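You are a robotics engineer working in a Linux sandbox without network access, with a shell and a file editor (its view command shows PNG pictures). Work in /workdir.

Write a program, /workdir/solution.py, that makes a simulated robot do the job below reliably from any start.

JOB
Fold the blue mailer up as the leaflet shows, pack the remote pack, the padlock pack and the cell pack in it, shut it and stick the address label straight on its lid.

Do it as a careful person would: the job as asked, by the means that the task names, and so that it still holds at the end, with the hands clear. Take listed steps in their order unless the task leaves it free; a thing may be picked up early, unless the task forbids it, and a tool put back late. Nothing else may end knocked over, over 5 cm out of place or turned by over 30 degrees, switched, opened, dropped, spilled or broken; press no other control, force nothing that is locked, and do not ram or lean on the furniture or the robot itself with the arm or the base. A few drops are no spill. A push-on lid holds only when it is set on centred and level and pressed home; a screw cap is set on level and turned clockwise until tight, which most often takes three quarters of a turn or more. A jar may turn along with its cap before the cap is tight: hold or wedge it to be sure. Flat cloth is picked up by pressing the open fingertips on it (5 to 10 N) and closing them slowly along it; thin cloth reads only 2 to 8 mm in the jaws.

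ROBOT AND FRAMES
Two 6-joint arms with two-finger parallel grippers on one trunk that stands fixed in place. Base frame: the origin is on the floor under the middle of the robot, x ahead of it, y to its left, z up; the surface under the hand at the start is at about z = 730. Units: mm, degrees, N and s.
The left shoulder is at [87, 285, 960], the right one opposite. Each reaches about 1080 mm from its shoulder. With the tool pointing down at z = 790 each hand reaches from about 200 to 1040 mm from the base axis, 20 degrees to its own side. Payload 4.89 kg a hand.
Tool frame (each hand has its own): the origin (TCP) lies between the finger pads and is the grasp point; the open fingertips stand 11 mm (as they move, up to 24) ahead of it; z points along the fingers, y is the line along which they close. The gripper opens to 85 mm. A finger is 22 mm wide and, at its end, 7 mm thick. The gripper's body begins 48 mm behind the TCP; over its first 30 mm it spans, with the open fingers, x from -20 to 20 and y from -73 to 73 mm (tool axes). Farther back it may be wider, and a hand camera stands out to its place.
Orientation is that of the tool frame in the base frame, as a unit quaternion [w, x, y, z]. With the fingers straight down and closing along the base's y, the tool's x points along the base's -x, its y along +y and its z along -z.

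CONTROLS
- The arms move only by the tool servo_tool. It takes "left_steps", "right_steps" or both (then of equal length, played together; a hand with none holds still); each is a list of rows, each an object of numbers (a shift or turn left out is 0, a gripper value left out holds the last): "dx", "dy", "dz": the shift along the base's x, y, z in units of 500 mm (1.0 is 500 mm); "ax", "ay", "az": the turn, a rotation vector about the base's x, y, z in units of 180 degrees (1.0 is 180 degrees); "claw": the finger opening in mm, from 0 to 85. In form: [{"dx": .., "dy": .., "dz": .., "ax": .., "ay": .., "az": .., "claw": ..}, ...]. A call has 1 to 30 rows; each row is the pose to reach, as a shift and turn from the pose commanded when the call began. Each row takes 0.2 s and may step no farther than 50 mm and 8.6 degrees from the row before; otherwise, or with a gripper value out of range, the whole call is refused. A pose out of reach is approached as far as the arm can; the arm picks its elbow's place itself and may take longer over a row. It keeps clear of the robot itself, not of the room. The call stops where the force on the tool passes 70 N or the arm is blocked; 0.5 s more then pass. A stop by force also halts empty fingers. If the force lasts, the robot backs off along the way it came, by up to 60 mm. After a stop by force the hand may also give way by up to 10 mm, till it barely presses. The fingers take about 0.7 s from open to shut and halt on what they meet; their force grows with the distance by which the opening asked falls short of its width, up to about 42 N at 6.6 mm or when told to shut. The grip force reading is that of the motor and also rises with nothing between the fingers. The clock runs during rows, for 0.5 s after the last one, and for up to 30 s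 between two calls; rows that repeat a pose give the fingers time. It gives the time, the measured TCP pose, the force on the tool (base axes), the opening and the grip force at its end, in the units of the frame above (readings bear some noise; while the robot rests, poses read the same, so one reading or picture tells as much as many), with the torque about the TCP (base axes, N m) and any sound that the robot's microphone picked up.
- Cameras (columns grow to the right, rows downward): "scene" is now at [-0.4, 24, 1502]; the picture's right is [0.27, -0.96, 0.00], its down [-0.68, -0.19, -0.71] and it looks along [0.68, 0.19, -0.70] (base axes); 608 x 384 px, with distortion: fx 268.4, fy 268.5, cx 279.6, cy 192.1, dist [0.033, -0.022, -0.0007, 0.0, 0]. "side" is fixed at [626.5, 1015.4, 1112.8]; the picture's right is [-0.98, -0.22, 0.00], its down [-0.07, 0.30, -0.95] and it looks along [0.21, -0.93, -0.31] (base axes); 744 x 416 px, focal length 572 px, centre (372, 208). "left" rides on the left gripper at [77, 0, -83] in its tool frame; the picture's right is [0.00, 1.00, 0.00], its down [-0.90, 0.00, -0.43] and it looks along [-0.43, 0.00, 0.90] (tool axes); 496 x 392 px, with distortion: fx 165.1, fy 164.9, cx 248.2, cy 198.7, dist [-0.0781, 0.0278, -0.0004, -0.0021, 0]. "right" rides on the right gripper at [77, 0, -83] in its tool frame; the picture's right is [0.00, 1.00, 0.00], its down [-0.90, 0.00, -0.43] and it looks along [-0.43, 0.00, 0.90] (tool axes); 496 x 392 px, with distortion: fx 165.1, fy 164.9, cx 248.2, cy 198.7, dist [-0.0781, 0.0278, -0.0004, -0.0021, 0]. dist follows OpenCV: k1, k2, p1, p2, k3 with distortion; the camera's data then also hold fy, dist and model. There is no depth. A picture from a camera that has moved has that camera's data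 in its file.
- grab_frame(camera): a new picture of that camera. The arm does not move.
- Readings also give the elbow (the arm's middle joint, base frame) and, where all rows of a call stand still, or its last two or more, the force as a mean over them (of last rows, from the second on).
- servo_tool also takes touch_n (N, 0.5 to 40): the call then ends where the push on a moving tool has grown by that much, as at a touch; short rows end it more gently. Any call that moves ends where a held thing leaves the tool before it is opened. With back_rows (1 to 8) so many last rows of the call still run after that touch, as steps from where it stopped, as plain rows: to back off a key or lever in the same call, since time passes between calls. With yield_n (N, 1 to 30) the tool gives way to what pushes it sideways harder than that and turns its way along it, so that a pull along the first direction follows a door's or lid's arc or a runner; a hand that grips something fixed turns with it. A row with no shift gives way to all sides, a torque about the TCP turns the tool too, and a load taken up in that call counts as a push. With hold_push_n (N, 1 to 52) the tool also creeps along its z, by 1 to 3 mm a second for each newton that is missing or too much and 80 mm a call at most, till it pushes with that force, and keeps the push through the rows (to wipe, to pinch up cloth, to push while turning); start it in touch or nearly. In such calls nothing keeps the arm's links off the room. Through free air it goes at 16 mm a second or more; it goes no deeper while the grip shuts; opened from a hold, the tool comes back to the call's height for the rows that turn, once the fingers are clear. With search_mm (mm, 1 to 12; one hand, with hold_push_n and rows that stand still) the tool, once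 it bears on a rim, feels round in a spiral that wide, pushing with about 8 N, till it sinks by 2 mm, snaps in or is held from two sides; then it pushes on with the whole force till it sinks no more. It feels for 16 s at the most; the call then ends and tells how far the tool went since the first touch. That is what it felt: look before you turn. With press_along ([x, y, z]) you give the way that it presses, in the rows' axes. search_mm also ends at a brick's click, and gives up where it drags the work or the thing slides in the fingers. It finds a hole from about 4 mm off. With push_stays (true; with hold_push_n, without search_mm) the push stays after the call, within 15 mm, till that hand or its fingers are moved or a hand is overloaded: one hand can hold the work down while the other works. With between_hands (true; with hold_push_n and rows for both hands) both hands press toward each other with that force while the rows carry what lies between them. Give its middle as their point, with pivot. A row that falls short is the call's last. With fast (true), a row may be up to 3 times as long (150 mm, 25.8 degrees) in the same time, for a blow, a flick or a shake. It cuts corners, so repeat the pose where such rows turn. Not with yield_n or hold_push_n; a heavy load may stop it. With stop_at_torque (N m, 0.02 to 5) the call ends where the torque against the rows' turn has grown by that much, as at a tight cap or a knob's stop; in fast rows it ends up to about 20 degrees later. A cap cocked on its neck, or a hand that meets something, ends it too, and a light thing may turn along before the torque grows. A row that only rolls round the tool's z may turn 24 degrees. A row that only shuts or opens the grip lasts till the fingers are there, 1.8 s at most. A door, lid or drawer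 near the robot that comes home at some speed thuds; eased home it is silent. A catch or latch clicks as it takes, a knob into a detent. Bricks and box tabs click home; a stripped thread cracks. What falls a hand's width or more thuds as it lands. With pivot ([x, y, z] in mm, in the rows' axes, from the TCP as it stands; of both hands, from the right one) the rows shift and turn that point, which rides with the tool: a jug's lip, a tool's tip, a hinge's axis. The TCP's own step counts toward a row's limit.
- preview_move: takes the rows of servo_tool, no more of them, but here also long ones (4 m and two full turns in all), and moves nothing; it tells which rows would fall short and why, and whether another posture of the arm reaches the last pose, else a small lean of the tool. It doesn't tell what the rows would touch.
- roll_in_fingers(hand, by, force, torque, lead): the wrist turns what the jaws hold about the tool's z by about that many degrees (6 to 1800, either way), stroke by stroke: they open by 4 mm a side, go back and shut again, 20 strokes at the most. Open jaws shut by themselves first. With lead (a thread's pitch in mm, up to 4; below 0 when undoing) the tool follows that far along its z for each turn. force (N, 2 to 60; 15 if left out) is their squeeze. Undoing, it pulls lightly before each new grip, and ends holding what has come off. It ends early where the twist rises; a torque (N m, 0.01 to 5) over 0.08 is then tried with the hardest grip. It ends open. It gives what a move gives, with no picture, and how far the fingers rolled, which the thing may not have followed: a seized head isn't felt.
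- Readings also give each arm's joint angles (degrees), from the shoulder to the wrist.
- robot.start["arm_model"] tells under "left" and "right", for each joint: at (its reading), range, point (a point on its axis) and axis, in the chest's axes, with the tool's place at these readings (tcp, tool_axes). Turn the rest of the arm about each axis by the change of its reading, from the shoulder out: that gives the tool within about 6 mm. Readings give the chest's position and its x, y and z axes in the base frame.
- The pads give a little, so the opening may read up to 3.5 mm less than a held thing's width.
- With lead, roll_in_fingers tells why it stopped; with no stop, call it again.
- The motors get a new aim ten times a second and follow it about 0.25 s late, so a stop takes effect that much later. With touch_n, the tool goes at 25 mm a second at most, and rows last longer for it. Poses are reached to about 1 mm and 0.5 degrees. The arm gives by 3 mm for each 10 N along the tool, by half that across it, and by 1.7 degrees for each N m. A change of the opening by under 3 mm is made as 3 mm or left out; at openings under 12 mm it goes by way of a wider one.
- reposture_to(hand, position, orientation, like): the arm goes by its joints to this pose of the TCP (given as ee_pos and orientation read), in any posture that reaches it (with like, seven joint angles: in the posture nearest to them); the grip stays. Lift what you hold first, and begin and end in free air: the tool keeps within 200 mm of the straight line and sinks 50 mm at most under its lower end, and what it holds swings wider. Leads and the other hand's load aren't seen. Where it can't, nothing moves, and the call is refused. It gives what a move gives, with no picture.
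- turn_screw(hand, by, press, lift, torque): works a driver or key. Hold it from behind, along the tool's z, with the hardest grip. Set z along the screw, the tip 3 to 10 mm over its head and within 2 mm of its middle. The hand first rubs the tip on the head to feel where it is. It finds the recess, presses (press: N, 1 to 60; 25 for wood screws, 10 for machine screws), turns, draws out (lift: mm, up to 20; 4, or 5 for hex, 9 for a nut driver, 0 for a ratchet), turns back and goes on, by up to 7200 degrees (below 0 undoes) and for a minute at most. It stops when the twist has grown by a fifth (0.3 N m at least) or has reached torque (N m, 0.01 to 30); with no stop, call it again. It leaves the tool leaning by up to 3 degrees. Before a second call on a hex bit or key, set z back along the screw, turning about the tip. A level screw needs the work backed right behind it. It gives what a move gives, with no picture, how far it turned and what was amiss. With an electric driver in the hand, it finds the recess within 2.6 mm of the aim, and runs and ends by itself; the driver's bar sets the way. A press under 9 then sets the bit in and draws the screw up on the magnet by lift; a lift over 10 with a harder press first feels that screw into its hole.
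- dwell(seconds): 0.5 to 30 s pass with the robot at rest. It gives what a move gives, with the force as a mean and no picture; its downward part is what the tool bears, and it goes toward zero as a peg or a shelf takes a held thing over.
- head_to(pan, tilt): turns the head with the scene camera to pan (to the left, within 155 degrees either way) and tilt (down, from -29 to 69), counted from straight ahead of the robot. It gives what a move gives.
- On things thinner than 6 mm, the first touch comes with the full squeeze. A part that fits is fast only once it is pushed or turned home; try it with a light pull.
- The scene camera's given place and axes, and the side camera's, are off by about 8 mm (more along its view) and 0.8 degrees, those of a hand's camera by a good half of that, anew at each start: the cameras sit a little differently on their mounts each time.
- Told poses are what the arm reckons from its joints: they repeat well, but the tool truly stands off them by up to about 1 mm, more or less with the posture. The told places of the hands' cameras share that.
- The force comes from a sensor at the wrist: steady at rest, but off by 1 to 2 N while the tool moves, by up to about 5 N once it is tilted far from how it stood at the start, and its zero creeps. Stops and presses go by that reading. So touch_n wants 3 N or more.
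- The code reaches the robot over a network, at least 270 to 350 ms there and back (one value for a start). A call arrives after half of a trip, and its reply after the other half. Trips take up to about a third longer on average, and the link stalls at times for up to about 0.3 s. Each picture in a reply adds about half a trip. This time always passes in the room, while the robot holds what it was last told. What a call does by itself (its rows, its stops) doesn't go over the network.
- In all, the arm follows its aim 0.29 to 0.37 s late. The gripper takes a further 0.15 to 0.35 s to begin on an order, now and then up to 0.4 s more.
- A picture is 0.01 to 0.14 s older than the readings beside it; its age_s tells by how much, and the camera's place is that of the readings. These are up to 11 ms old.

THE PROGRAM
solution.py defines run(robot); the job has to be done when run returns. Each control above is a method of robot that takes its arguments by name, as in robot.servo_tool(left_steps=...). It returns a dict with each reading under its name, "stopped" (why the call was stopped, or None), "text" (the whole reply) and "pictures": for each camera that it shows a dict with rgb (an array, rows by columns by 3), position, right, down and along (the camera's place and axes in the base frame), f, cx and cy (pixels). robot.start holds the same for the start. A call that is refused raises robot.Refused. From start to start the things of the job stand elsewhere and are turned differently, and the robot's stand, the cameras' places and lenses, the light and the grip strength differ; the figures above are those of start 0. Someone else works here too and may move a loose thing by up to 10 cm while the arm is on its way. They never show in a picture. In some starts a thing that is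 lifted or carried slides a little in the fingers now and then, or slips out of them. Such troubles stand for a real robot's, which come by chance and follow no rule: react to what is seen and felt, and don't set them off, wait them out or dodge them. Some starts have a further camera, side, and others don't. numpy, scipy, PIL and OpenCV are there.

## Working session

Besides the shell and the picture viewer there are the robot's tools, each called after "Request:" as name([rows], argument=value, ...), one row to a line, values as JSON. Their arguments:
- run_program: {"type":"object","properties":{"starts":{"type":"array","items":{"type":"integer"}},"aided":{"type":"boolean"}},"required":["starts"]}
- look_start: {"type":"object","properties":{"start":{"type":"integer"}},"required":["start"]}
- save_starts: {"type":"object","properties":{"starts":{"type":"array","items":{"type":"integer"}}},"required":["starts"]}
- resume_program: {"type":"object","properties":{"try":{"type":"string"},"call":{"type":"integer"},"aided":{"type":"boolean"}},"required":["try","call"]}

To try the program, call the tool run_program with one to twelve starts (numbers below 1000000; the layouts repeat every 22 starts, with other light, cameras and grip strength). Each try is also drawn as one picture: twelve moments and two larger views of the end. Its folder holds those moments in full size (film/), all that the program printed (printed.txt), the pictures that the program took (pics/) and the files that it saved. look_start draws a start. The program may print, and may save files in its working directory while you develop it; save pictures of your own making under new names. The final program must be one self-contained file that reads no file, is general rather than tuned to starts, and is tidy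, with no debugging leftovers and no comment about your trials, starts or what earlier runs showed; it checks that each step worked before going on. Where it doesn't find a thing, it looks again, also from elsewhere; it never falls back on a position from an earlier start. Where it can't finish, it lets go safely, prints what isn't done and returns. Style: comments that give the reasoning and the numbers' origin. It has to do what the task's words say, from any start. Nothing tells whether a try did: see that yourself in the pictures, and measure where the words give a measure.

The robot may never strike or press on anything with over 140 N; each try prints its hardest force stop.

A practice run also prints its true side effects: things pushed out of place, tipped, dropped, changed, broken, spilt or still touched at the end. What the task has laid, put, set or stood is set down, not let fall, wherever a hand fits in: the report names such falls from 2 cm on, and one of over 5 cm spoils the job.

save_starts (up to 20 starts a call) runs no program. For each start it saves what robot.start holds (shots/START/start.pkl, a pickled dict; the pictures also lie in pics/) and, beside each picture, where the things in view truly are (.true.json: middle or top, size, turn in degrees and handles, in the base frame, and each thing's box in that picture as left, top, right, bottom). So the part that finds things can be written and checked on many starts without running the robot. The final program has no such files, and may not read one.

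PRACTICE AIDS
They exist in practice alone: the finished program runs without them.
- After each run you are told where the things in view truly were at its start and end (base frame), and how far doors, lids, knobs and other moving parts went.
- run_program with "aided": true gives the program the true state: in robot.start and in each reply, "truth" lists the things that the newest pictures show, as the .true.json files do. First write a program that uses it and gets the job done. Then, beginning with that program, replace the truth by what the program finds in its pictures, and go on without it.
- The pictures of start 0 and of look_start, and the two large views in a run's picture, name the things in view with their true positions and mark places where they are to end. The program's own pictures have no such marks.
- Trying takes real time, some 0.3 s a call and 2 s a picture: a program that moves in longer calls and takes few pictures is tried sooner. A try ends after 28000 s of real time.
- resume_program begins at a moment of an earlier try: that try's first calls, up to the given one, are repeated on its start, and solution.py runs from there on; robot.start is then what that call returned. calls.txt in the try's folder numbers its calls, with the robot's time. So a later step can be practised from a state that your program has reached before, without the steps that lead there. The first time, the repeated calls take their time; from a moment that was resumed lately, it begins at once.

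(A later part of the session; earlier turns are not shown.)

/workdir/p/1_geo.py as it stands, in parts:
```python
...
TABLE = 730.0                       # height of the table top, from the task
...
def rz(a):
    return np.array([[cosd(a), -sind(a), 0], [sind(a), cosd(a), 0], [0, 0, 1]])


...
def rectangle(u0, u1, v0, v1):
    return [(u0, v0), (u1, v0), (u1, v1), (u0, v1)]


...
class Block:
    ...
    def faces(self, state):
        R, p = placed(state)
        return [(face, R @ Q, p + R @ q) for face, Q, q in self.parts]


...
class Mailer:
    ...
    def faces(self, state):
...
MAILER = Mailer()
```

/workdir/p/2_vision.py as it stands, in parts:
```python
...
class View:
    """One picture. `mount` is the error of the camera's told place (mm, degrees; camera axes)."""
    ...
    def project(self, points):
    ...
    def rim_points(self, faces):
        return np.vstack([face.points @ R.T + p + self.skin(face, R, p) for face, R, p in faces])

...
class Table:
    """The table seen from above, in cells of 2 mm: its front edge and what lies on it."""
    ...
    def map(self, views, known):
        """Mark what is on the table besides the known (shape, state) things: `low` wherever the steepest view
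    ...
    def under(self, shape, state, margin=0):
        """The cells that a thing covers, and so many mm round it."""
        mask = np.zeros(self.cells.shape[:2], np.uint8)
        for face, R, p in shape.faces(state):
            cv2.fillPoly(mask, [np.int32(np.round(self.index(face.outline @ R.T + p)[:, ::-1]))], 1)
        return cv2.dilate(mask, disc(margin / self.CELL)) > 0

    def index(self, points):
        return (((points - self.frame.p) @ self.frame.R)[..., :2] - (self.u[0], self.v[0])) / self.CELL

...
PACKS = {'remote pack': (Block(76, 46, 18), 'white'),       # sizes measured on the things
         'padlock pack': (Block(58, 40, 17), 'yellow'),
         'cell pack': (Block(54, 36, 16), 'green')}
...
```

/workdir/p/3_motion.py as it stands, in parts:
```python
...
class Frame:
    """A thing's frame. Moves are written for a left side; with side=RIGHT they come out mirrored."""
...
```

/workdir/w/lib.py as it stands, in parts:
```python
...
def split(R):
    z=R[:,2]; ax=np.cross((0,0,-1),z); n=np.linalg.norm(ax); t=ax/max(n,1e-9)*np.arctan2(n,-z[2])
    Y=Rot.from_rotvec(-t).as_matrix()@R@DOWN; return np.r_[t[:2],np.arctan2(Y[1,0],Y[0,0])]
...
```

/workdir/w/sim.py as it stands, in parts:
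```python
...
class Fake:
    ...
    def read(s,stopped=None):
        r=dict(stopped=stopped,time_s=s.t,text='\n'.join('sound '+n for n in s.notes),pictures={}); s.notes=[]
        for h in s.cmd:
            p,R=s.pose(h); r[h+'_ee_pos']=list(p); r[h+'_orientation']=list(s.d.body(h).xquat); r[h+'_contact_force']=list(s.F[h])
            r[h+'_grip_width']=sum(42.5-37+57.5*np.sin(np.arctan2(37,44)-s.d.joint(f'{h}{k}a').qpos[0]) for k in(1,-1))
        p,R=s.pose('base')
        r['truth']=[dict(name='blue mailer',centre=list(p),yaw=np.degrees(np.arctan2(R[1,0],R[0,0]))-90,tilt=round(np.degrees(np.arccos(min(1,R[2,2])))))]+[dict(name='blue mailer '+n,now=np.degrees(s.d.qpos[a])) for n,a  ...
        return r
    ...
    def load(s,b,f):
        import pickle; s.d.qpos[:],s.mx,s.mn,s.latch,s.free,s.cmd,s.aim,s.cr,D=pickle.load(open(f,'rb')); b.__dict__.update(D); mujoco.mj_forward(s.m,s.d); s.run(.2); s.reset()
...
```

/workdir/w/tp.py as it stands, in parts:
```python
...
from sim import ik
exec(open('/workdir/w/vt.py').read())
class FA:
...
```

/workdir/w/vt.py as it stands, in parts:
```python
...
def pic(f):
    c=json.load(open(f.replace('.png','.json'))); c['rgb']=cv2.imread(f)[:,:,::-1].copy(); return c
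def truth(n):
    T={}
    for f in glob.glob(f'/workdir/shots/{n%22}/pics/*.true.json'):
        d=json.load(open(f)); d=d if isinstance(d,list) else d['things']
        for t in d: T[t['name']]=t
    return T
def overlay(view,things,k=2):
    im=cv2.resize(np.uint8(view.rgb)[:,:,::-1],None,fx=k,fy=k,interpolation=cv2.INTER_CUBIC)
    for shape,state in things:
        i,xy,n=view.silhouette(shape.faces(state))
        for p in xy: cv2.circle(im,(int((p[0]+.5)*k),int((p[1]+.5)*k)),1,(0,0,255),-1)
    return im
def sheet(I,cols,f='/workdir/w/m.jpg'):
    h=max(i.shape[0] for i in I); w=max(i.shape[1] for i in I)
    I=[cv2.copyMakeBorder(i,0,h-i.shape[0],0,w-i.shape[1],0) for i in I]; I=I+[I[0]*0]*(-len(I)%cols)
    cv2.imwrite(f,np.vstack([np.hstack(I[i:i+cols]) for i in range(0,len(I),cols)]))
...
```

```bash
cd /workdir; sed -n '/== 2/,/== 6/p' runs/032_start0/log.txt | w/fl | grep -v view_from | cut -c1-190
```

```text
== 2 raise the back wall after call 81 t=125
  look#83 0.95 err(0.4,0.3,-0.4)
#84 drag_to_edge11 R(15,-190,215)w85
#85 drag_to_edge12 L(-1,102,66)w40 R(0,-100,66)w40
#86 drag_to_edge13 L(0,101,15)w40 R(0,-101,16)w40
#87 drag_to_edge14 L(0,101,9)w41 FL(-2,-3,17) R(0,-101,9)w40 FR(-4,2,11)
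#88 drag_to_edge15 L(-7,123,9)w41 FL(2,-5,17) R(-100,-59,8)w41 FR(3,-1,10) M(-38,23,1,-19,0)
#89 drag_to_edge16 L(-9,123,66)w40 R(-103,-56,65)w40 STOP:in row 2 : the held thing left the tool
#90 drag_to_edge16 L(-8,123,67)w40 R(-102,-56,67)w40
#91 drag_to_edge17 R(-131,-142,215)w85
  look#93 0.99 err(-0.0,-0.1,-0.8)
#94 drag_to_edge11 R(15,-190,215)w85 M(0,0,2,1,0)
#95 drag_to_edge12 L(0,101,66)w40 R(0,-101,66)w41
#96 drag_to_edge13 L(-1,101,16)w40 R(0,-101,16)w41
#97 drag_to_edge14 L(0,101,9)w31 FL(-3,-1,20) R(0,-101,8)w41 FR(-3,1,11)
#98 drag_to_edge15 L(-3,104,9)w40 FL(2,-2,14) R(-30,-97,8)w40 FR(3,-1,10) M(-10,2,1,-4,0)
#99 drag_to_edge16 L(-5,104,66)w39 R(-33,-96,66)w39
#100 drag_to_edge17 R(-31,-187,215)w85
  look#102 0.96 err(-0.6,0.6,-0.5)
#103 drag_to_edge11 R(15,-190,215)w85 M(1,-1,2,1,0)
#104 drag_to_edge12 L(-1,101,66)w40 R(0,-101,66)w40
#105 drag_to_edge13 L(1,101,16)w40 R(0,-101,16)w40
#106 drag_to_edge14 L(0,101,9)w41 FL(-2,-2,18) R(0,-101,8)w40 FR(-4,0,12)
#107 drag_to_edge15 L(-1,101,9)w41 FL(2,-3,18) R(-11,-101,8)w41 FR(4,1,9) M(-3,0,1,-1,0)
#108 drag_to_edge16 L(-3,101,67)w40 R(-15,-101,66)w40
#109 drag_to_edge17 R(-5,-191,215)w85
  look#111 0.96 err(0.0,0.3,-0.3)
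#112 drag_to_edge11 R(15,-190,215)w85 M(0,0,2,0,0)
#113 drag_to_edge12 L(0,101,67)w40 R(1,-101,67)w40
#114 drag_to_edge13 L(0,101,15)w40 R(0,-101,15)w40
#115 drag_to_edge14 L(0,101,9)w41 FL(-1,-3,18) R(0,-101,9)w40 FR(-4,0,11)
#116 drag_to_edge15 L(0,101,9)w40 FL(0,-3,15) R(-4,-101,8)w41 FR(3,1,10)
#117 drag_to_edge16 L(-1,101,66)w40 R(-7,-101,66)w40
#118 drag_to_edge17 R(5,-191,215)w85
  look#120 0.96 err(0.2,0.4,-0.5)
#121 fork_front4 L(-89,35,3)w50 FL(2,-3,3) M(0,0,2,1,0)
#122 fork_front5 L(-89,35,3)w18 FL(3,-3,2)
#123 fork_front6 L(-88,35,21)w3 FL(4,-2,4) front=22
#124 taken5 L(-79,37,21)w3 FL(2,-3,4) M(10,-1,2,0,1)
#125 swing_bottom13 FL(3,-3,4) R(141,-61,17)w0 M(0,0,2,1,1)
#126 swing_bottom14 FL(3,-2,4) R(141,-61,11)w0 FR(-3,0,5)
#127 swing_bottom15 L(93,35,144)w3 front=9 back=99 M(71,-1,52,-1,99)
#128 swing_bottom16 L(-47,35,108)w3 FL(5,-3,0) FR(-5,2,5) front=14 back=35 lid=5 M(19,0,41,0,40)
#129 swing_bottom17 R(121,-193,99)w0 front=11 M(16,0,38,0,43)
#130 swing_bottom18 L(-89,35,21)w3 FL(4,-3,5) front=23 M(2,0,2,0,1)
  look#132 0.83 err(-0.4,0.4,0.1) back=39/41 lid=2/5
#133 overbend_back8 FL(4,-3,4) R(168,-104,60)w0 lid=0
#134 overbend_back9 R(52,-68,54)w0 back=102 M(-1,0,2,0,0)
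#135 overbend_back10 R(23,-69,44)w0 back=132
#136 overbend_back12 R(22,-68,43)w0 back=134
#137 overbend_back12 R(20,-68,42)w0
#138 overbend_back12 R(19,-68,41)w0 Rbe=-3 back=137
#139 overbend_back12 R(18,-68,40)w0 FR(2,-1,5) Rbe=-5
#140 overbend_back12 R(16,-69,39)w0 FR(3,1,5) Rbe=-8 back=140
#141 overbend_back12 FL(0,-3,4) R(15,-69,38)w0 FR(3,0,5) Rbe=-11
#142 overbend_back15 FL(0,-2,4) FR(1,0,5) Rbe=-13 back=142
#143 overbend_back16 FL(3,-3,4) R(85,-175,47)w0 Rbe=-1
  look#145 0.89 err(-1.2,0.4,-0.2) back=80/83 lid=5/1
== 3 raise the front wall after call 145 t=273
#146 turn_front1 L(-46,36,46)w3 front=97 back=79
#147 turn_front1 L(-77,36,38)w3 FL(0,-2,8) front=53 M(2,2,1,0,0)
#148 leave_front2 L(-77,36,35)w30 front=48
#149 leave_front3 L(14,191,215)w85
  look#151 0.92 err(-0.5,-0.0,-0.0) front=48/48 back=76/78
== 4 fold the right side after call 151 t=287
#152 take_front3 L(-80,35,33)w30
#153 take_front4 L(-79,35,33)w3
#154 turn_front1 L(-52,35,44)w3 front=89
  look#156 0.56 err(-0.7,0.7,-0.1) back=74/77
#157 fold_ear10 R(-84,-124,31)w0 M(1,-1,2,0,0)
#158 fold_ear11 R(-37,-61,32)w0 Rfe=172
#159 fold_ear13 R(-16,-160,57)w0 Rfe=92
#160 fold_ear10 R(85,-127,13)w0
#161 fold_ear11 R(41,-56,17)w0 FR(-4,0,2) Rbe=172 back=70
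#162 fold_ear13 R(15,-160,44)w0 Rbe=90
  look#164 0.63 err(-0.7,0.7,-0.3) back=68/71
#165 lift_side6 L(-83,37,61)w3 R(-15,-249,20)w0 front=34 M(0,0,27,0,10)
#166 lift_side7 R(-15,-208,21)w0 Ro=2
#167 lift_side8 L(-51,34,45)w3 R(-16,-207,22)w0 front=89 Ro=13 Rs=8 Ri=7 M(2,-1,1,0,0)
#168 lift_side9 FL(2,-1,4) R(0,-100,107)w0 Ro=84
#169 fold_right14 R(0,-231,65)w0 Rs=1 Ri=1
  look#171 0.59 err(0.3,1.4,-0.2) back=68/71 Ro=40/84 CHEAT
#172 right_back7 FL(0,-2,6) R(135,-104,74)w0 M(-1,-1,2,0,0)
#173 right_back8 FL(0,-2,6) R(53,-104,113)w0 Ro=39 back=93 Rw=4
#174 right_back9 FL(0,-2,5) R(74,-199,110)w0 back=83 Rw=2
#175 fold_right20 FL(0,-3,6) R(0,-202,36)w0
#176 fold_right21 FL(0,-3,6) R(0,-99,108)w0 Ro=86 Rs=4
#177 roll_side13 FL(0,-2,6) R(0,-120,84)w68 Ri=3
#178 roll_side14 FL(0,-1,6) R(0,-76,73)w68 Ro=90 Rs=35 Ri=13
#179 roll_side15 FL(0,0,5) R(0,-73,68)w68 Rs=44
#180 roll_side16 R(-1,-73,35)w41 STOP:in row 14 : the held thing left the tool Rs=87 Ri=45 M(0,1,2,0,0)
#181 roll_side16 R(0,-74,34)w41
#182 roll_side18 R(1,-78,10)w34 Rs=90 Ri=66
#183 roll_side20 R(1,-82,9)w26 Ri=74
#184 roll_side20 FL(1,-4,0) R(0,-86,10)w19 Rs=77 Rfe=89 Ri=93
#185 roll_side20 R(0,-90,10)w9 Rs=74 Ri=106
#186 roll_side20 R(0,-90,10)w9
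#187 roll_side21 FL(1,-5,1)
#188 roll_side22 R(0,-90,9)w30 Ri=104
#189 roll_side23 R(0,-90,85)w30
#190 press_side4 R(0,-88,72)w0
#191 press_side6 R(0,-88,66)w0 FR(-2,-2,10) |heard: click Rs=80 Ri=99
#192 press_side9 R(0,-88,90)w0
#193 right_back7 R(135,-104,74)w0 back=88 Rw=-1
#194 right_back8 R(53,-105,113)w0 back=91 Rw=6 lid=3
#195 right_back9 R(74,-201,111)w0 Rw=1
#196 turn_front1 L(-49,34,45)w3 front=91 lid=1 M(2,0,2,0,0)
#197 turn_front1 L(-51,34,45)w3 M(0,0,2,0,0)
#198 press_side4 R(1,-88,74)w0 FR(0,-4,2)
#199 press_side6 R(2,-88,66)w0 FR(-1,-6,10) M(1,2,1,1,0)
#200 press_side9 FL(2,1,4) R(0,-89,89)w0 M(1,0,4,1,2)
  look#202 0.63 err(-0.5,1.3,-0.1) back=87/90 Ro=88/90
== 5 fold the left side after call 202 t=404
#203 take_wall2 R(-5,-90,33)w36
#204 take_wall3 R(-5,-91,33)w10 Rs=83
#205 leave_front2 L(-51,34,44)w30
#206 leave_front3 L(15,189,215)w85
  look#208 0.57 err(-0.9,0.8,-0.5) front=85/90 back=88/90
#209 fold_ear10 L(84,124,31)w0
#210 fold_ear11 L(39,60,32)w0 Lbe=172 M(3,-1,2,-1,0)
#211 fold_ear13 L(16,160,57)w0 M(1,0,2,0,0)
#212 fold_ear10 L(-84,124,31)w0
#213 fold_ear11 L(-38,60,31)w0 Lfe=172 Lbe=91 front=89
#214 fold_ear13 L(-15,159,57)w0 Lfe=91
  look#216 0.59 err(-1.3,1.3,-0.5) front=84/89 back=87/90
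#217 lift_side6 L(0,249,21)w0 R(-3,-96,32)w10 M(1,-1,18,0,10)
#218 lift_side7 L(0,207,21)w0
#219 lift_side8 L(0,207,22)w0 R(-3,-92,32)w10 Li=6 Ls=6 Lo=12 M(1,-1,4,0,1)
#220 lift_side9 L(0,99,108)w0 Lo=83
#221 roll_side13 L(0,120,84)w68 M(1,-1,2,0,0)
#222 roll_side14 L(0,77,74)w68 Li=13 Ls=35 Lo=90
#223 roll_side15 L(0,73,68)w68 Ls=44
#224 roll_side16 L(0,75,33)w41 Li=36 Ls=98
#225 roll_side18 L(0,78,9)w34 Li=57
#226 roll_side20 L(0,82,8)w26 Li=73 Ls=90
#227 roll_side20 L(0,86,8)w19 STOP:in row 3 : the held thing left the tool Li=109 Ls=70
#228 roll_side20 L(0,86,9)w19
#229 roll_side20 L(0,89,9)w11
#230 roll_side20 L(0,90,9)w9
#231 roll_side21
#232 roll_side22 L(0,90,10)w30 Li=104 Ls=75
#233 roll_side23 L(0,90,86)w30
#234 press_side4 L(1,88,73)w0
#235 press_side6 L(1,88,66)w0 FL(-3,0,11) |heard: click Li=92 Ls=87 Lfe=89
#236 press_side9 L(0,88,90)w0
  look#238 0.63 err(-1.3,-0.1,-0.7) back=86/90 Lo=96/90
#239 leave_wall1 R(-3,-90,32)w36
#240 leave_wall2 R(18,-189,215)w85
== 6 pack the remote pack after call 240 t=487
```

```bash
cd /workdir; sed -n '/== 6/,$p' runs/032_start0/log.txt | w/fl | grep -v -E "look#|see#" | cut -c1-150 | awk 'NR<26 || NR>62'
```

```text
== 6 pack the remote pack after call 240 t=487
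#241 view_from1 L(15,190,216)w85
#244 travel6 R(-54,-358,76)w85
#246 pick3 R(-53,-367,31)w60
#247 pick4 R(-53,-367,7)w60
#248 pick7 R(-53,-366,7)w46
#249 carry1 R(-53,-366,32)w46 rem(-53,-367,35,-89,0)
#250 carry1 R(5,-165,32)w46 rem(6,-164,35,0,0)
#251 view_from1 L(15,190,216)w85
#253 carry1 R(5,28,84)w46 rem(6,28,87,0,0)
#254 set_down3 R(5,28,9)w46 STOP:in row 20 : touch 
#255 set_down6 R(5,28,10)w53 M(1,2,1,0,0) rem(6,30,12,0,0)
#256 set_down7 R(5,28,39)w53
#257 stow21 R(5,28,90)w53
#258 view_from1 R(5,-1,110)w85
#260 stow30 R(5,-7,40)w0
#261 stow31 R(6,-7,10)w0
#262 stow32 R(5,20,9)w0 M(1,5,1,0,0) rem(6,55,12,-1,0)
#263 stow33 R(5,11,89)w0
#264 view_from1 R(5,10,110)w85
#266 stow35 R(5,-170,129)w85
== 7 pack the padlock pack after call 266 t=535
#267 view_from1 L(15,190,215)w85
#270 travel6 R(-50,-454,75)w85 M(2,-1,1,1,0)
#272 pick3 R(-50,-462,31)w54
#317 fold_tuck9 L(52,25,191)w50
#318 fold_tuck10 L(52,25,191)w3 lid=1
#319 fold_tuck12 L(102,25,134)w3 FL(8,-3,12) lid=-48 tuck=130
#320 fold_tuck13 FL(7,-3,10)
#321 fold_tuck14 L(56,25,173)w3 FL(6,-4,6) lid=-18 tuck=80
#322 fold_tuck15 L(55,25,172)w40 FL(3,-3,3) tuck=75
#323 fold_tuck16 L(-5,25,202)w40 FL(4,-4,2)
#324 view_from1 L(15,190,215)w85
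#326 fold_wing10 L(124,123,94)w60
#327 fold_wing11 L(70,59,113)w60 lid=-22 Lw=135 M(-1,0,2,-1,0)
#328 fold_wing13 L(61,57,116)w16 Lw=155
#329 fold_wing14 L(63,59,116)w56 Lw=129
#330 fold_wing15 L(83,177,172)w60 Lw=88
#331 view_from1 L(15,190,215)w85
#333 fold_flaps12 L(-51,34,44)w30
#334 fold_flaps14 L(-52,35,44)w3
#335 leave_wall1 R(-7,-90,32)w36
#336 leave_wall2 R(12,-191,215)w85
#337 fold_wing10 R(125,-123,90)w60
#338 fold_wing11 R(72,-59,112)w60 Rw=136
#339 fold_wing13 R(62,-57,115)w20 Rw=149
#340 fold_wing14 R(65,-59,115)w56 Rw=130
#341 fold_wing15 R(88,-177,170)w60 Rw=84
#342 view_from1 R(14,-190,215)w85
#344 leave_front2 L(-54,36,44)w30
#345 leave_front3 L(16,191,215)w85
== 10 shut the lid after call 345 t=717
#346 view_from1 L(15,191,215)w85
#348 shut_lid22 L(103,0,179)w55
#349 shut_lid23 L(76,0,165)w55 lid=-13 tuck=99
#350 shut_lid25 L(18,0,146)w50 lid=18
#351 shut_lid26 L(-15,0,99)w45 FL(0,-1,6) Rw=88 lid=47 tuck=112
#352 shut_lid28 L(-31,0,76)w38 lid=75 tuck=102 rem(5,55,12,-2,0) cell(6,-4,11,-1,0)
#353 shut_lid30 L(-42,0,74)w60 M(-5,0,1,0,0) rem(1,56,12,-2,0) pad(0,-60,11,3,0) cell(1,-4,11,-1,0)
#354 shut_lid31 L(-48,0,63)w60 lid=91 tuck=88 M(-7,0,1,0,0) rem(-1,56,12,-2,0)
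#355 shut_lid33 L(-48,0,125)w60
#356 view_from1 L(15,190,215)w85
== 11 stick the label on after call 357 t=744
#358 stick2 L(-64,261,260)w85 M(0,0,1,0,0)
#359 view_from1 L(96,231,260)w85
#361 view_from1 L(141,231,140)w85
#363 take3 L(133,226,80)w30
#364 take4 L(155,238,77)w30
#365 take5 L(154,238,74)w4 FL(-2,-1,4)
#366 take6 L(155,238,130)w0 lab(165,243,120,28,35)
#367 view_from1 R(15,-190,215)w85
#369 stick8 L(-8,0,102)w0 lab(4,-1,92,0,35)
#370 view_from1 R(10,-50,126)w85
#372 stick10 L(-8,0,87)w0 FL(2,-2,4) lab(4,-1,77,0,35)
#373 stick11 L(-12,0,76)w2 FL(1,-2,8) M(2,-1,1,0,0) lab(3,-1,72,1,17)
#374 stick15 FL(1,-2,6) R(15,-20,72)w0 FR(-3,-2,7) rem(8,55,12,-2,0)
#375 stick16 FL(1,-2,7) R(15,-20,72)w0 FR(-2,1,5)
#376 stick17 L(-8,0,79)w14 FR(-2,-1,5) lab(7,-4,82,-7,29)
#377 stick18 L(-47,0,79)w14 FL(3,-2,3) FR(-3,-2,4) lab(2,-1,65,0,4)
#378 stick19 L(14,190,215)w85 FR(-3,0,5)
#379 stick20 R(16,-19,86)w0
#380 view_from1 R(-10,-9,131)w85
#382 stick25 R(0,1,67)w0
#383 stick26 R(0,2,64)w0 FR(-2,-2,6)
#384 stick27 R(0,-1,81)w0
#385 stick25 R(10,-30,67)w0
#386 stick26 R(11,-29,64)w0 FR(-2,-2,7)
#387 stick27 R(10,-30,81)w0
#388 stick25 R(-10,-30,68)w0
#389 stick26 R(-10,-29,63)w0 FR(-3,-2,7) pad(9,-59,11,4,0) cell(10,-4,11,-1,0)
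#390 stick27 R(-9,-30,82)w0
#391 stick25 R(-9,30,68)w0
#392 stick26 R(-9,32,63)w0 FR(-3,-1,8) lab(4,0,64,0,3)
#393 stick27 R(-10,30,82)w0
#394 stick25 R(10,30,69)w0
#395 stick26 R(11,31,64)w0 FR(-2,-4,7)
#396 stick27 R(10,31,82)w0
#397 view_from1 R(-10,-9,133)w85
#399 view_from1 R(14,-189,212)w85
== end call 400 t=826
```

```bash
cd /workdir; cat w/vt.py; ls runs/032_start0/pics | tr '\n' ' ' | sed 's/[0-9_a-z]*.json//g; s/[0-9_a-z]*.true//g' | cut -c1-1500
```

```text
import sys,json,glob,time; import numpy as np,cv2
np.set_printoptions(precision=2,suppress=True,linewidth=200)
for f in sorted(glob.glob('/workdir/p/[0-9]*.py')): exec(open(f).read())
def pic(f):
    c=json.load(open(f.replace('.png','.json'))); c['rgb']=cv2.imread(f)[:,:,::-1].copy(); return c
def truth(n):
    T={}
    for f in glob.glob(f'/workdir/shots/{n%22}/pics/*.true.json'):
        d=json.load(open(f)); d=d if isinstance(d,list) else d['things']
        for t in d: T[t['name']]=t
    return T
def overlay(view,things,k=2):
    im=cv2.resize(np.uint8(view.rgb)[:,:,::-1],None,fx=k,fy=k,interpolation=cv2.INTER_CUBIC)
    for shape,state in things:
        i,xy,n=view.silhouette(shape.faces(state))
        for p in xy: cv2.circle(im,(int((p[0]+.5)*k),int((p[1]+.5)*k)),1,(0,0,255),-1)
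    return im
def sheet(I,cols,f='/workdir/w/m.jpg'):
    h=max(i.shape[0] for i in I); w=max(i.shape[1] for i in I)
    I=[cv2.copyMakeBorder(i,0,h-i.shape[0],0,w-i.shape[1],0) for i in I]; I=I+[I[0]*0]*(-len(I)%cols)
    cv2.imwrite(f,np.vstack([np.hstack(I[i:i+cols]) for i in range(0,len(I),cols)]))
fs=lambda s:' '.join(f'{k if isinstance(k,str) else k[0]+"LR"[k[1]<0]}={v:.1f}' for k,v in s.items())
import pickle
def survey(n):
    V,T=pickle.load(open(f'/workdir/runs/030_start{n}/views.pk','rb')); M={'left':np.zeros(6),'right':np.zeros(6)}
    return [(t,View(c,p,M[c])) for t,c,p in V],T,M
SV=(3,7,10,11,14,17,19,21)

def crop(v,shape,st,k=4,r=45):
    c=v.project(placed(st)[1]+(0,0,8)); im=overlay(v,[(shape,st)],k); return cv2.getRectSubPix(im,(2*r*k,int(1.5*r*k)),tuple(map(float,(c+.5)*k)))
 000_left.png  000_right.png  000_scene.png  000_side.png  004_left.png  006_left.png  009_left.png  011_left.png  015_right.png  018_right.png  020_right.png  023_right.png  025_right.png  036_right.png  056_right.png  082_left.png  102_left.png  115_left.png  126_left.png  136_left.png  147_left.png  162_right.png  177_right.png  184_right.png  189_right.png  199_right.png  206_right.png  241_right.png  247_left.png  256_left.png  280_left.png  284_left.png  288_right.png  295_left.png  303_right.png  309_right.png  312_left.png  315_right.png  323_left.png  330_right.png  337_right.png  340_left.png  343_right.png  350_left.png  358_right.png  361_right.png  373_left.png  380_left.png  392_right.png  397_left.png  407_left.png  410_left.png  412_left.png  419_right.png  422_right.png  433_right.png  450_right.png  452_right.png 
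```

```bash
cd /workdir; head -30 runs/032_start0/calls.txt | cut -c1-120; wc -l runs/032_start0/calls.txt; cut -d' ' -f2- runs/032_start0/calls.txt | awk '{print $1}' | sort | uniq -c | sort -rn | head -5; ls runs/032_start0 | tr '\n' ' '
```

```text
1 2.4 s servo_tool
2 5.8 s servo_tool
3 6.1 s grab_frame
4 9.1 s servo_tool
5 9.4 s grab_frame
6 12.4 s servo_tool
7 12.7 s grab_frame
8 15.7 s servo_tool
9 16.0 s grab_frame
10 18.0 s servo_tool
11 22.2 s servo_tool
12 22.6 s grab_frame
13 26.4 s servo_tool
14 26.8 s grab_frame
15 29.8 s servo_tool
16 30.1 s grab_frame
17 33.6 s servo_tool
18 34.0 s grab_frame
19 36.5 s servo_tool
20 36.8 s grab_frame
21 39.1 s preview_move
22 39.4 s preview_move
23 39.8 s preview_move
24 40.2 s preview_move
25 40.5 s preview_move
26 40.9 s preview_move
27 42.5 s servo_tool
28 45.5 s servo_tool
29 45.8 s grab_frame
30 48.1 s servo_tool
400 runs/032_start0/calls.txt
      1 99.6
      1 99.2
      1 95.0
      1 90.8
      1 90.5
calls.txt film film.png log.txt look083.pk look093.pk look102.pk look111.pk look120.pk look132.pk look145.pk look151.pk look156.pk look164.pk look171.pk look202.pk look208.pk look216.pk look238.pk look242.pk look252.pk look268.pk look278.pk look294.pk look304.pk look314.pk look325.pk look332.pk look343.pk look347.pk look357.pk look368.pk look400.pk pics printed.txt see029.pk see045.pk see067.pk see245.pk see259.pk see265.pk see271.pk see285.pk see291.pk see297.pk see311.pk see362.pk solution.py state0.pk state1.pk state10.pk state11.pk state2.pk state3.pk state4.pk state5.pk state6.pk state7.pk state8.pk state9.pk 
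```

```bash
cd /workdir; cat >> w/vt.py <<'E'

def pics(run):
    calls=[int(l.split()[0]) for l in open(f'/workdir/runs/{run}/calls.txt') if 'grab_frame' in l]
    F=sorted(f for f in glob.glob(f'/workdir/runs/{run}/pics/*.png') if not f.split('/')[-1].startswith('000'))
    return dict(zip(calls[::-1],F[::-1]))
def looks(run):
    P=pics(run); out={}
    for f in sorted(glob.glob(f'/workdir/runs/{run}/look*.pk')):
        n=int(f[-6:-3]); state,cam,mount,loose,tr=pickle.load(open(f,'rb')); out[n]=(View(cam,pic(P[n]),mount),state,loose,tr)
    return out
def boxcrop(v,st,k=3,w=210,h=170,things=None):
    xy=v.project(v.rim_points(MAILER.faces(st))); c=(xy.min(0)+xy.max(0))/2
    return cv2.getRectSubPix(overlay(v,things if things is not None else [(MAILER,st)],k),(w*k,h*k),tuple(map(float,(c+.5)*k)))
E
cat > w/v4.py <<'E'
exec(open('/workdir/w/vt.py').read())
L=looks(sys.argv[1]); I=[]
for n in map(int,sys.argv[2:]):
    v,st,loose,tr=L[n]; t={**st,**{k:x for k,x in tr.items() if k in loose or k in 'x y yaw'.split()}}
    im=boxcrop(v,t); cv2.putText(im,str(n),(5,20),0,.7,(0,255,0),2); I.append(im)
sheet(I,3)
E
python w/v4.py 032_start0 156 242 325 343 357 368
```

```text
(no output)
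```

View /workdir/w/m.jpg

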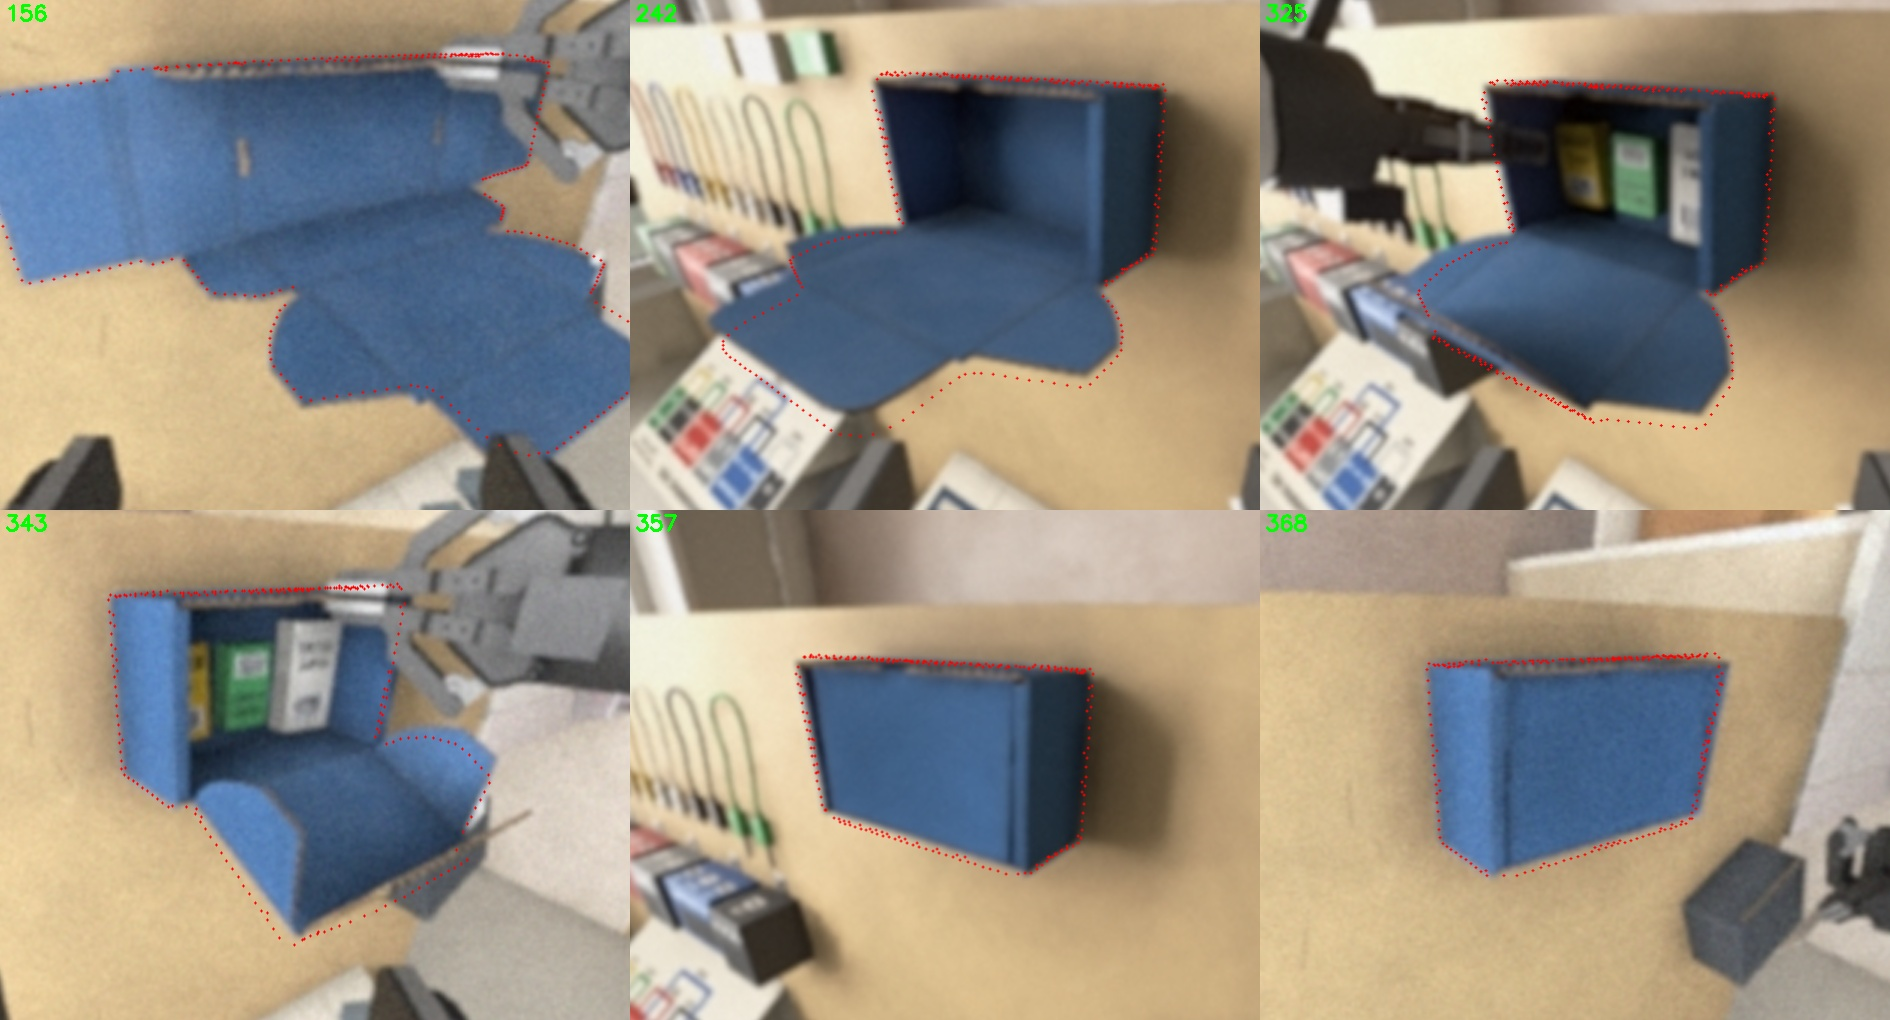

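```bash
cd /workdir; cat > w/v5.py <<'E'
exec(open('/workdir/w/vt.py').read())
I=[]
for a in sys.argv[1:]:
    r,n=a.split(':'); 
    f=pics(r)[int(n)] if n.isdigit() else sorted(glob.glob(f'/workdir/runs/{r}/film/*'))[int(n[1:])]
    im=cv2.imread(f); im=cv2.resize(im,None,fx=480/im.shape[0],fy=480/im.shape[0],interpolation=cv2.INTER_CUBIC); cv2.putText(im,a,(5,20),0,.6,(0,255,0),2); I.append(im)
sheet(I,2 if len(I)<=4 else 3)
E
ls runs/032_start3/film; python w/v5.py 032_start3:151 032_start3:f-1 032_start13:139 032_start13:f-1
```

```text
00_0s.png
01_12s.png
02_24s.png
03_37s.png
04_49s.png
05_63s.png
06_75s.png
07_85s.png
08_96s.png
09_107s.png
10_119s.png
11_127s.png
```

View /workdir/w/m.jpg

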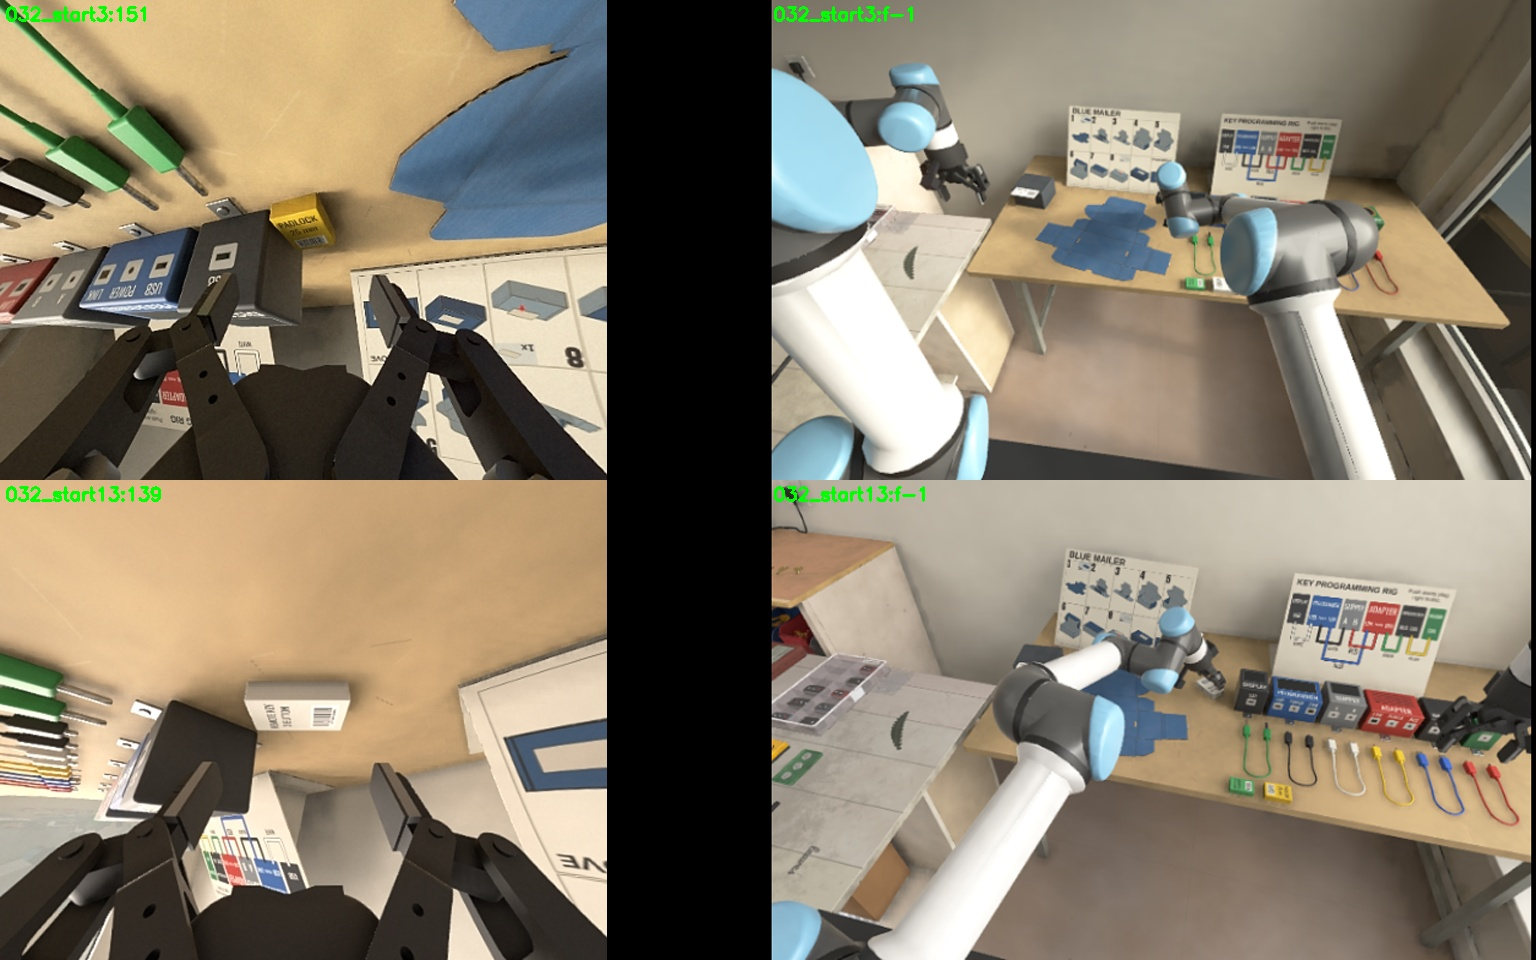

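```bash
cd /workdir; cat > w/v6.py <<'E'
exec(open('/workdir/w/vt.py').read())
I=[]
for r in sys.argv[1:]:
    D,n,T,A=pickle.load(open(f'/workdir/runs/{r}/state1.pk','rb')); t=D[0]['table']; tb=Table.__new__(Table); tb.__dict__.update(t); tb.frame=Frame(t['frame'])
    im=np.zeros(tb.low.shape+(3,),np.uint8); im[tb.low]=(90,90,90); im[tb.tall]=(200,200,200); im[tb.under(MAILER,D[0]['box'])]=(255,100,0)
    for k,s in D[0]['packs'].items(): im[tb.under(PACKS[k][0],s)]=(0,200,255)
    im=cv2.resize(im,None,fx=2,fy=2,interpolation=cv2.INTER_NEAREST)
    for k,x in truth(int(r.split('start')[1])).items():
        if any(w in k.lower() for w in('display','program','feeder','dispenser','leaflet','sheet','card')) and 'size' in x and 'centre' in x:
            if len(I)==0: print(k,x['centre'],x['size'],x.get('yaw'))
            a,b,c=x['size']; P=np.array(rectangle(-a/2,a/2,-b/2,b/2)); P=np.c_[P,np.zeros(4)]@rz(x.get('yaw',0)).T+(*x['centre'][:2],TABLE)
            cv2.polylines(im,[np.int32(tb.index(P)[:,::-1]*2)],True,(0,0,255),1)
    I.append(im[::-1,::-1].copy())
sheet(I,1)
E
python w/v6.py 032_start3 032_start13; python - <<'E'
exec(open('/workdir/w/vt.py').read())
print([ (k,v.get('size')) for k,v in truth(3).items() if 'mailer' not in k and 'plug' not in k and 'lead' not in k])
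E
```

```text
[('remote pack', [46.0, 76.0, 18.0]), ('padlock pack', [40.0, 58.0, 17.0]), ('cell pack', [36.0, 54.0, 16.0]), ('address label', [89.0, 44.0, 0.0])]
```

View /workdir/w/m.jpg

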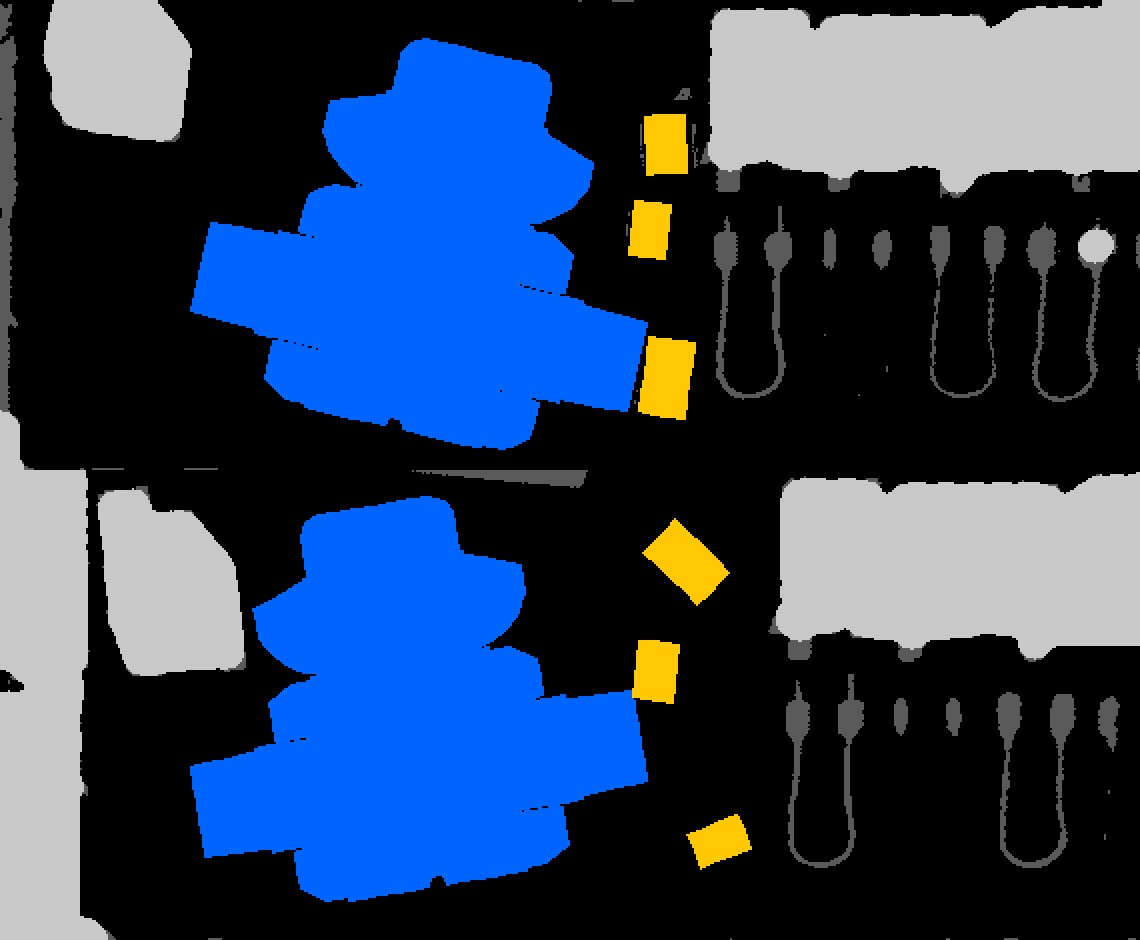

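```bash
cd /workdir; python w/v5.py 032_start0:271 032_start0:285 032_start0:297 032_start0:370 032_start0:380 032_start0:397
```

```text
Traceback (most recent call last):
  File "/workdir/w/v5.py", line 5, in <module>
    f=pics(r)[int(n)] if n.isdigit() else sorted(glob.glob(f'/workdir/runs/{r}/film/*'))[int(n[1:])]
      ~~~~~~~^^^^^^^^
KeyError: 370
```

View /workdir/w/m.jpg

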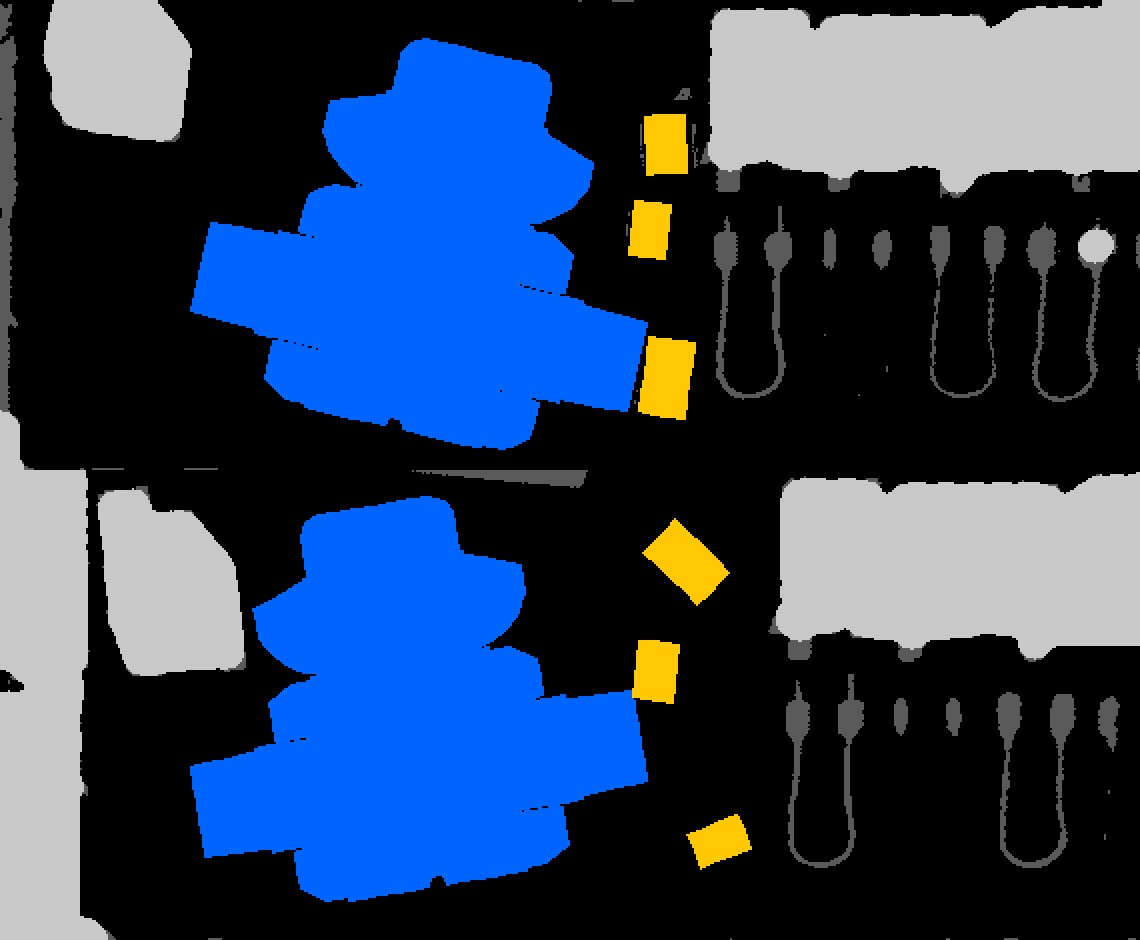

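```bash
cd /workdir; python w/v5.py 032_start0:271 032_start0:285 032_start0:297 032_start0:371 032_start0:381 032_start0:398 && echo ok
```

```text
ok
```

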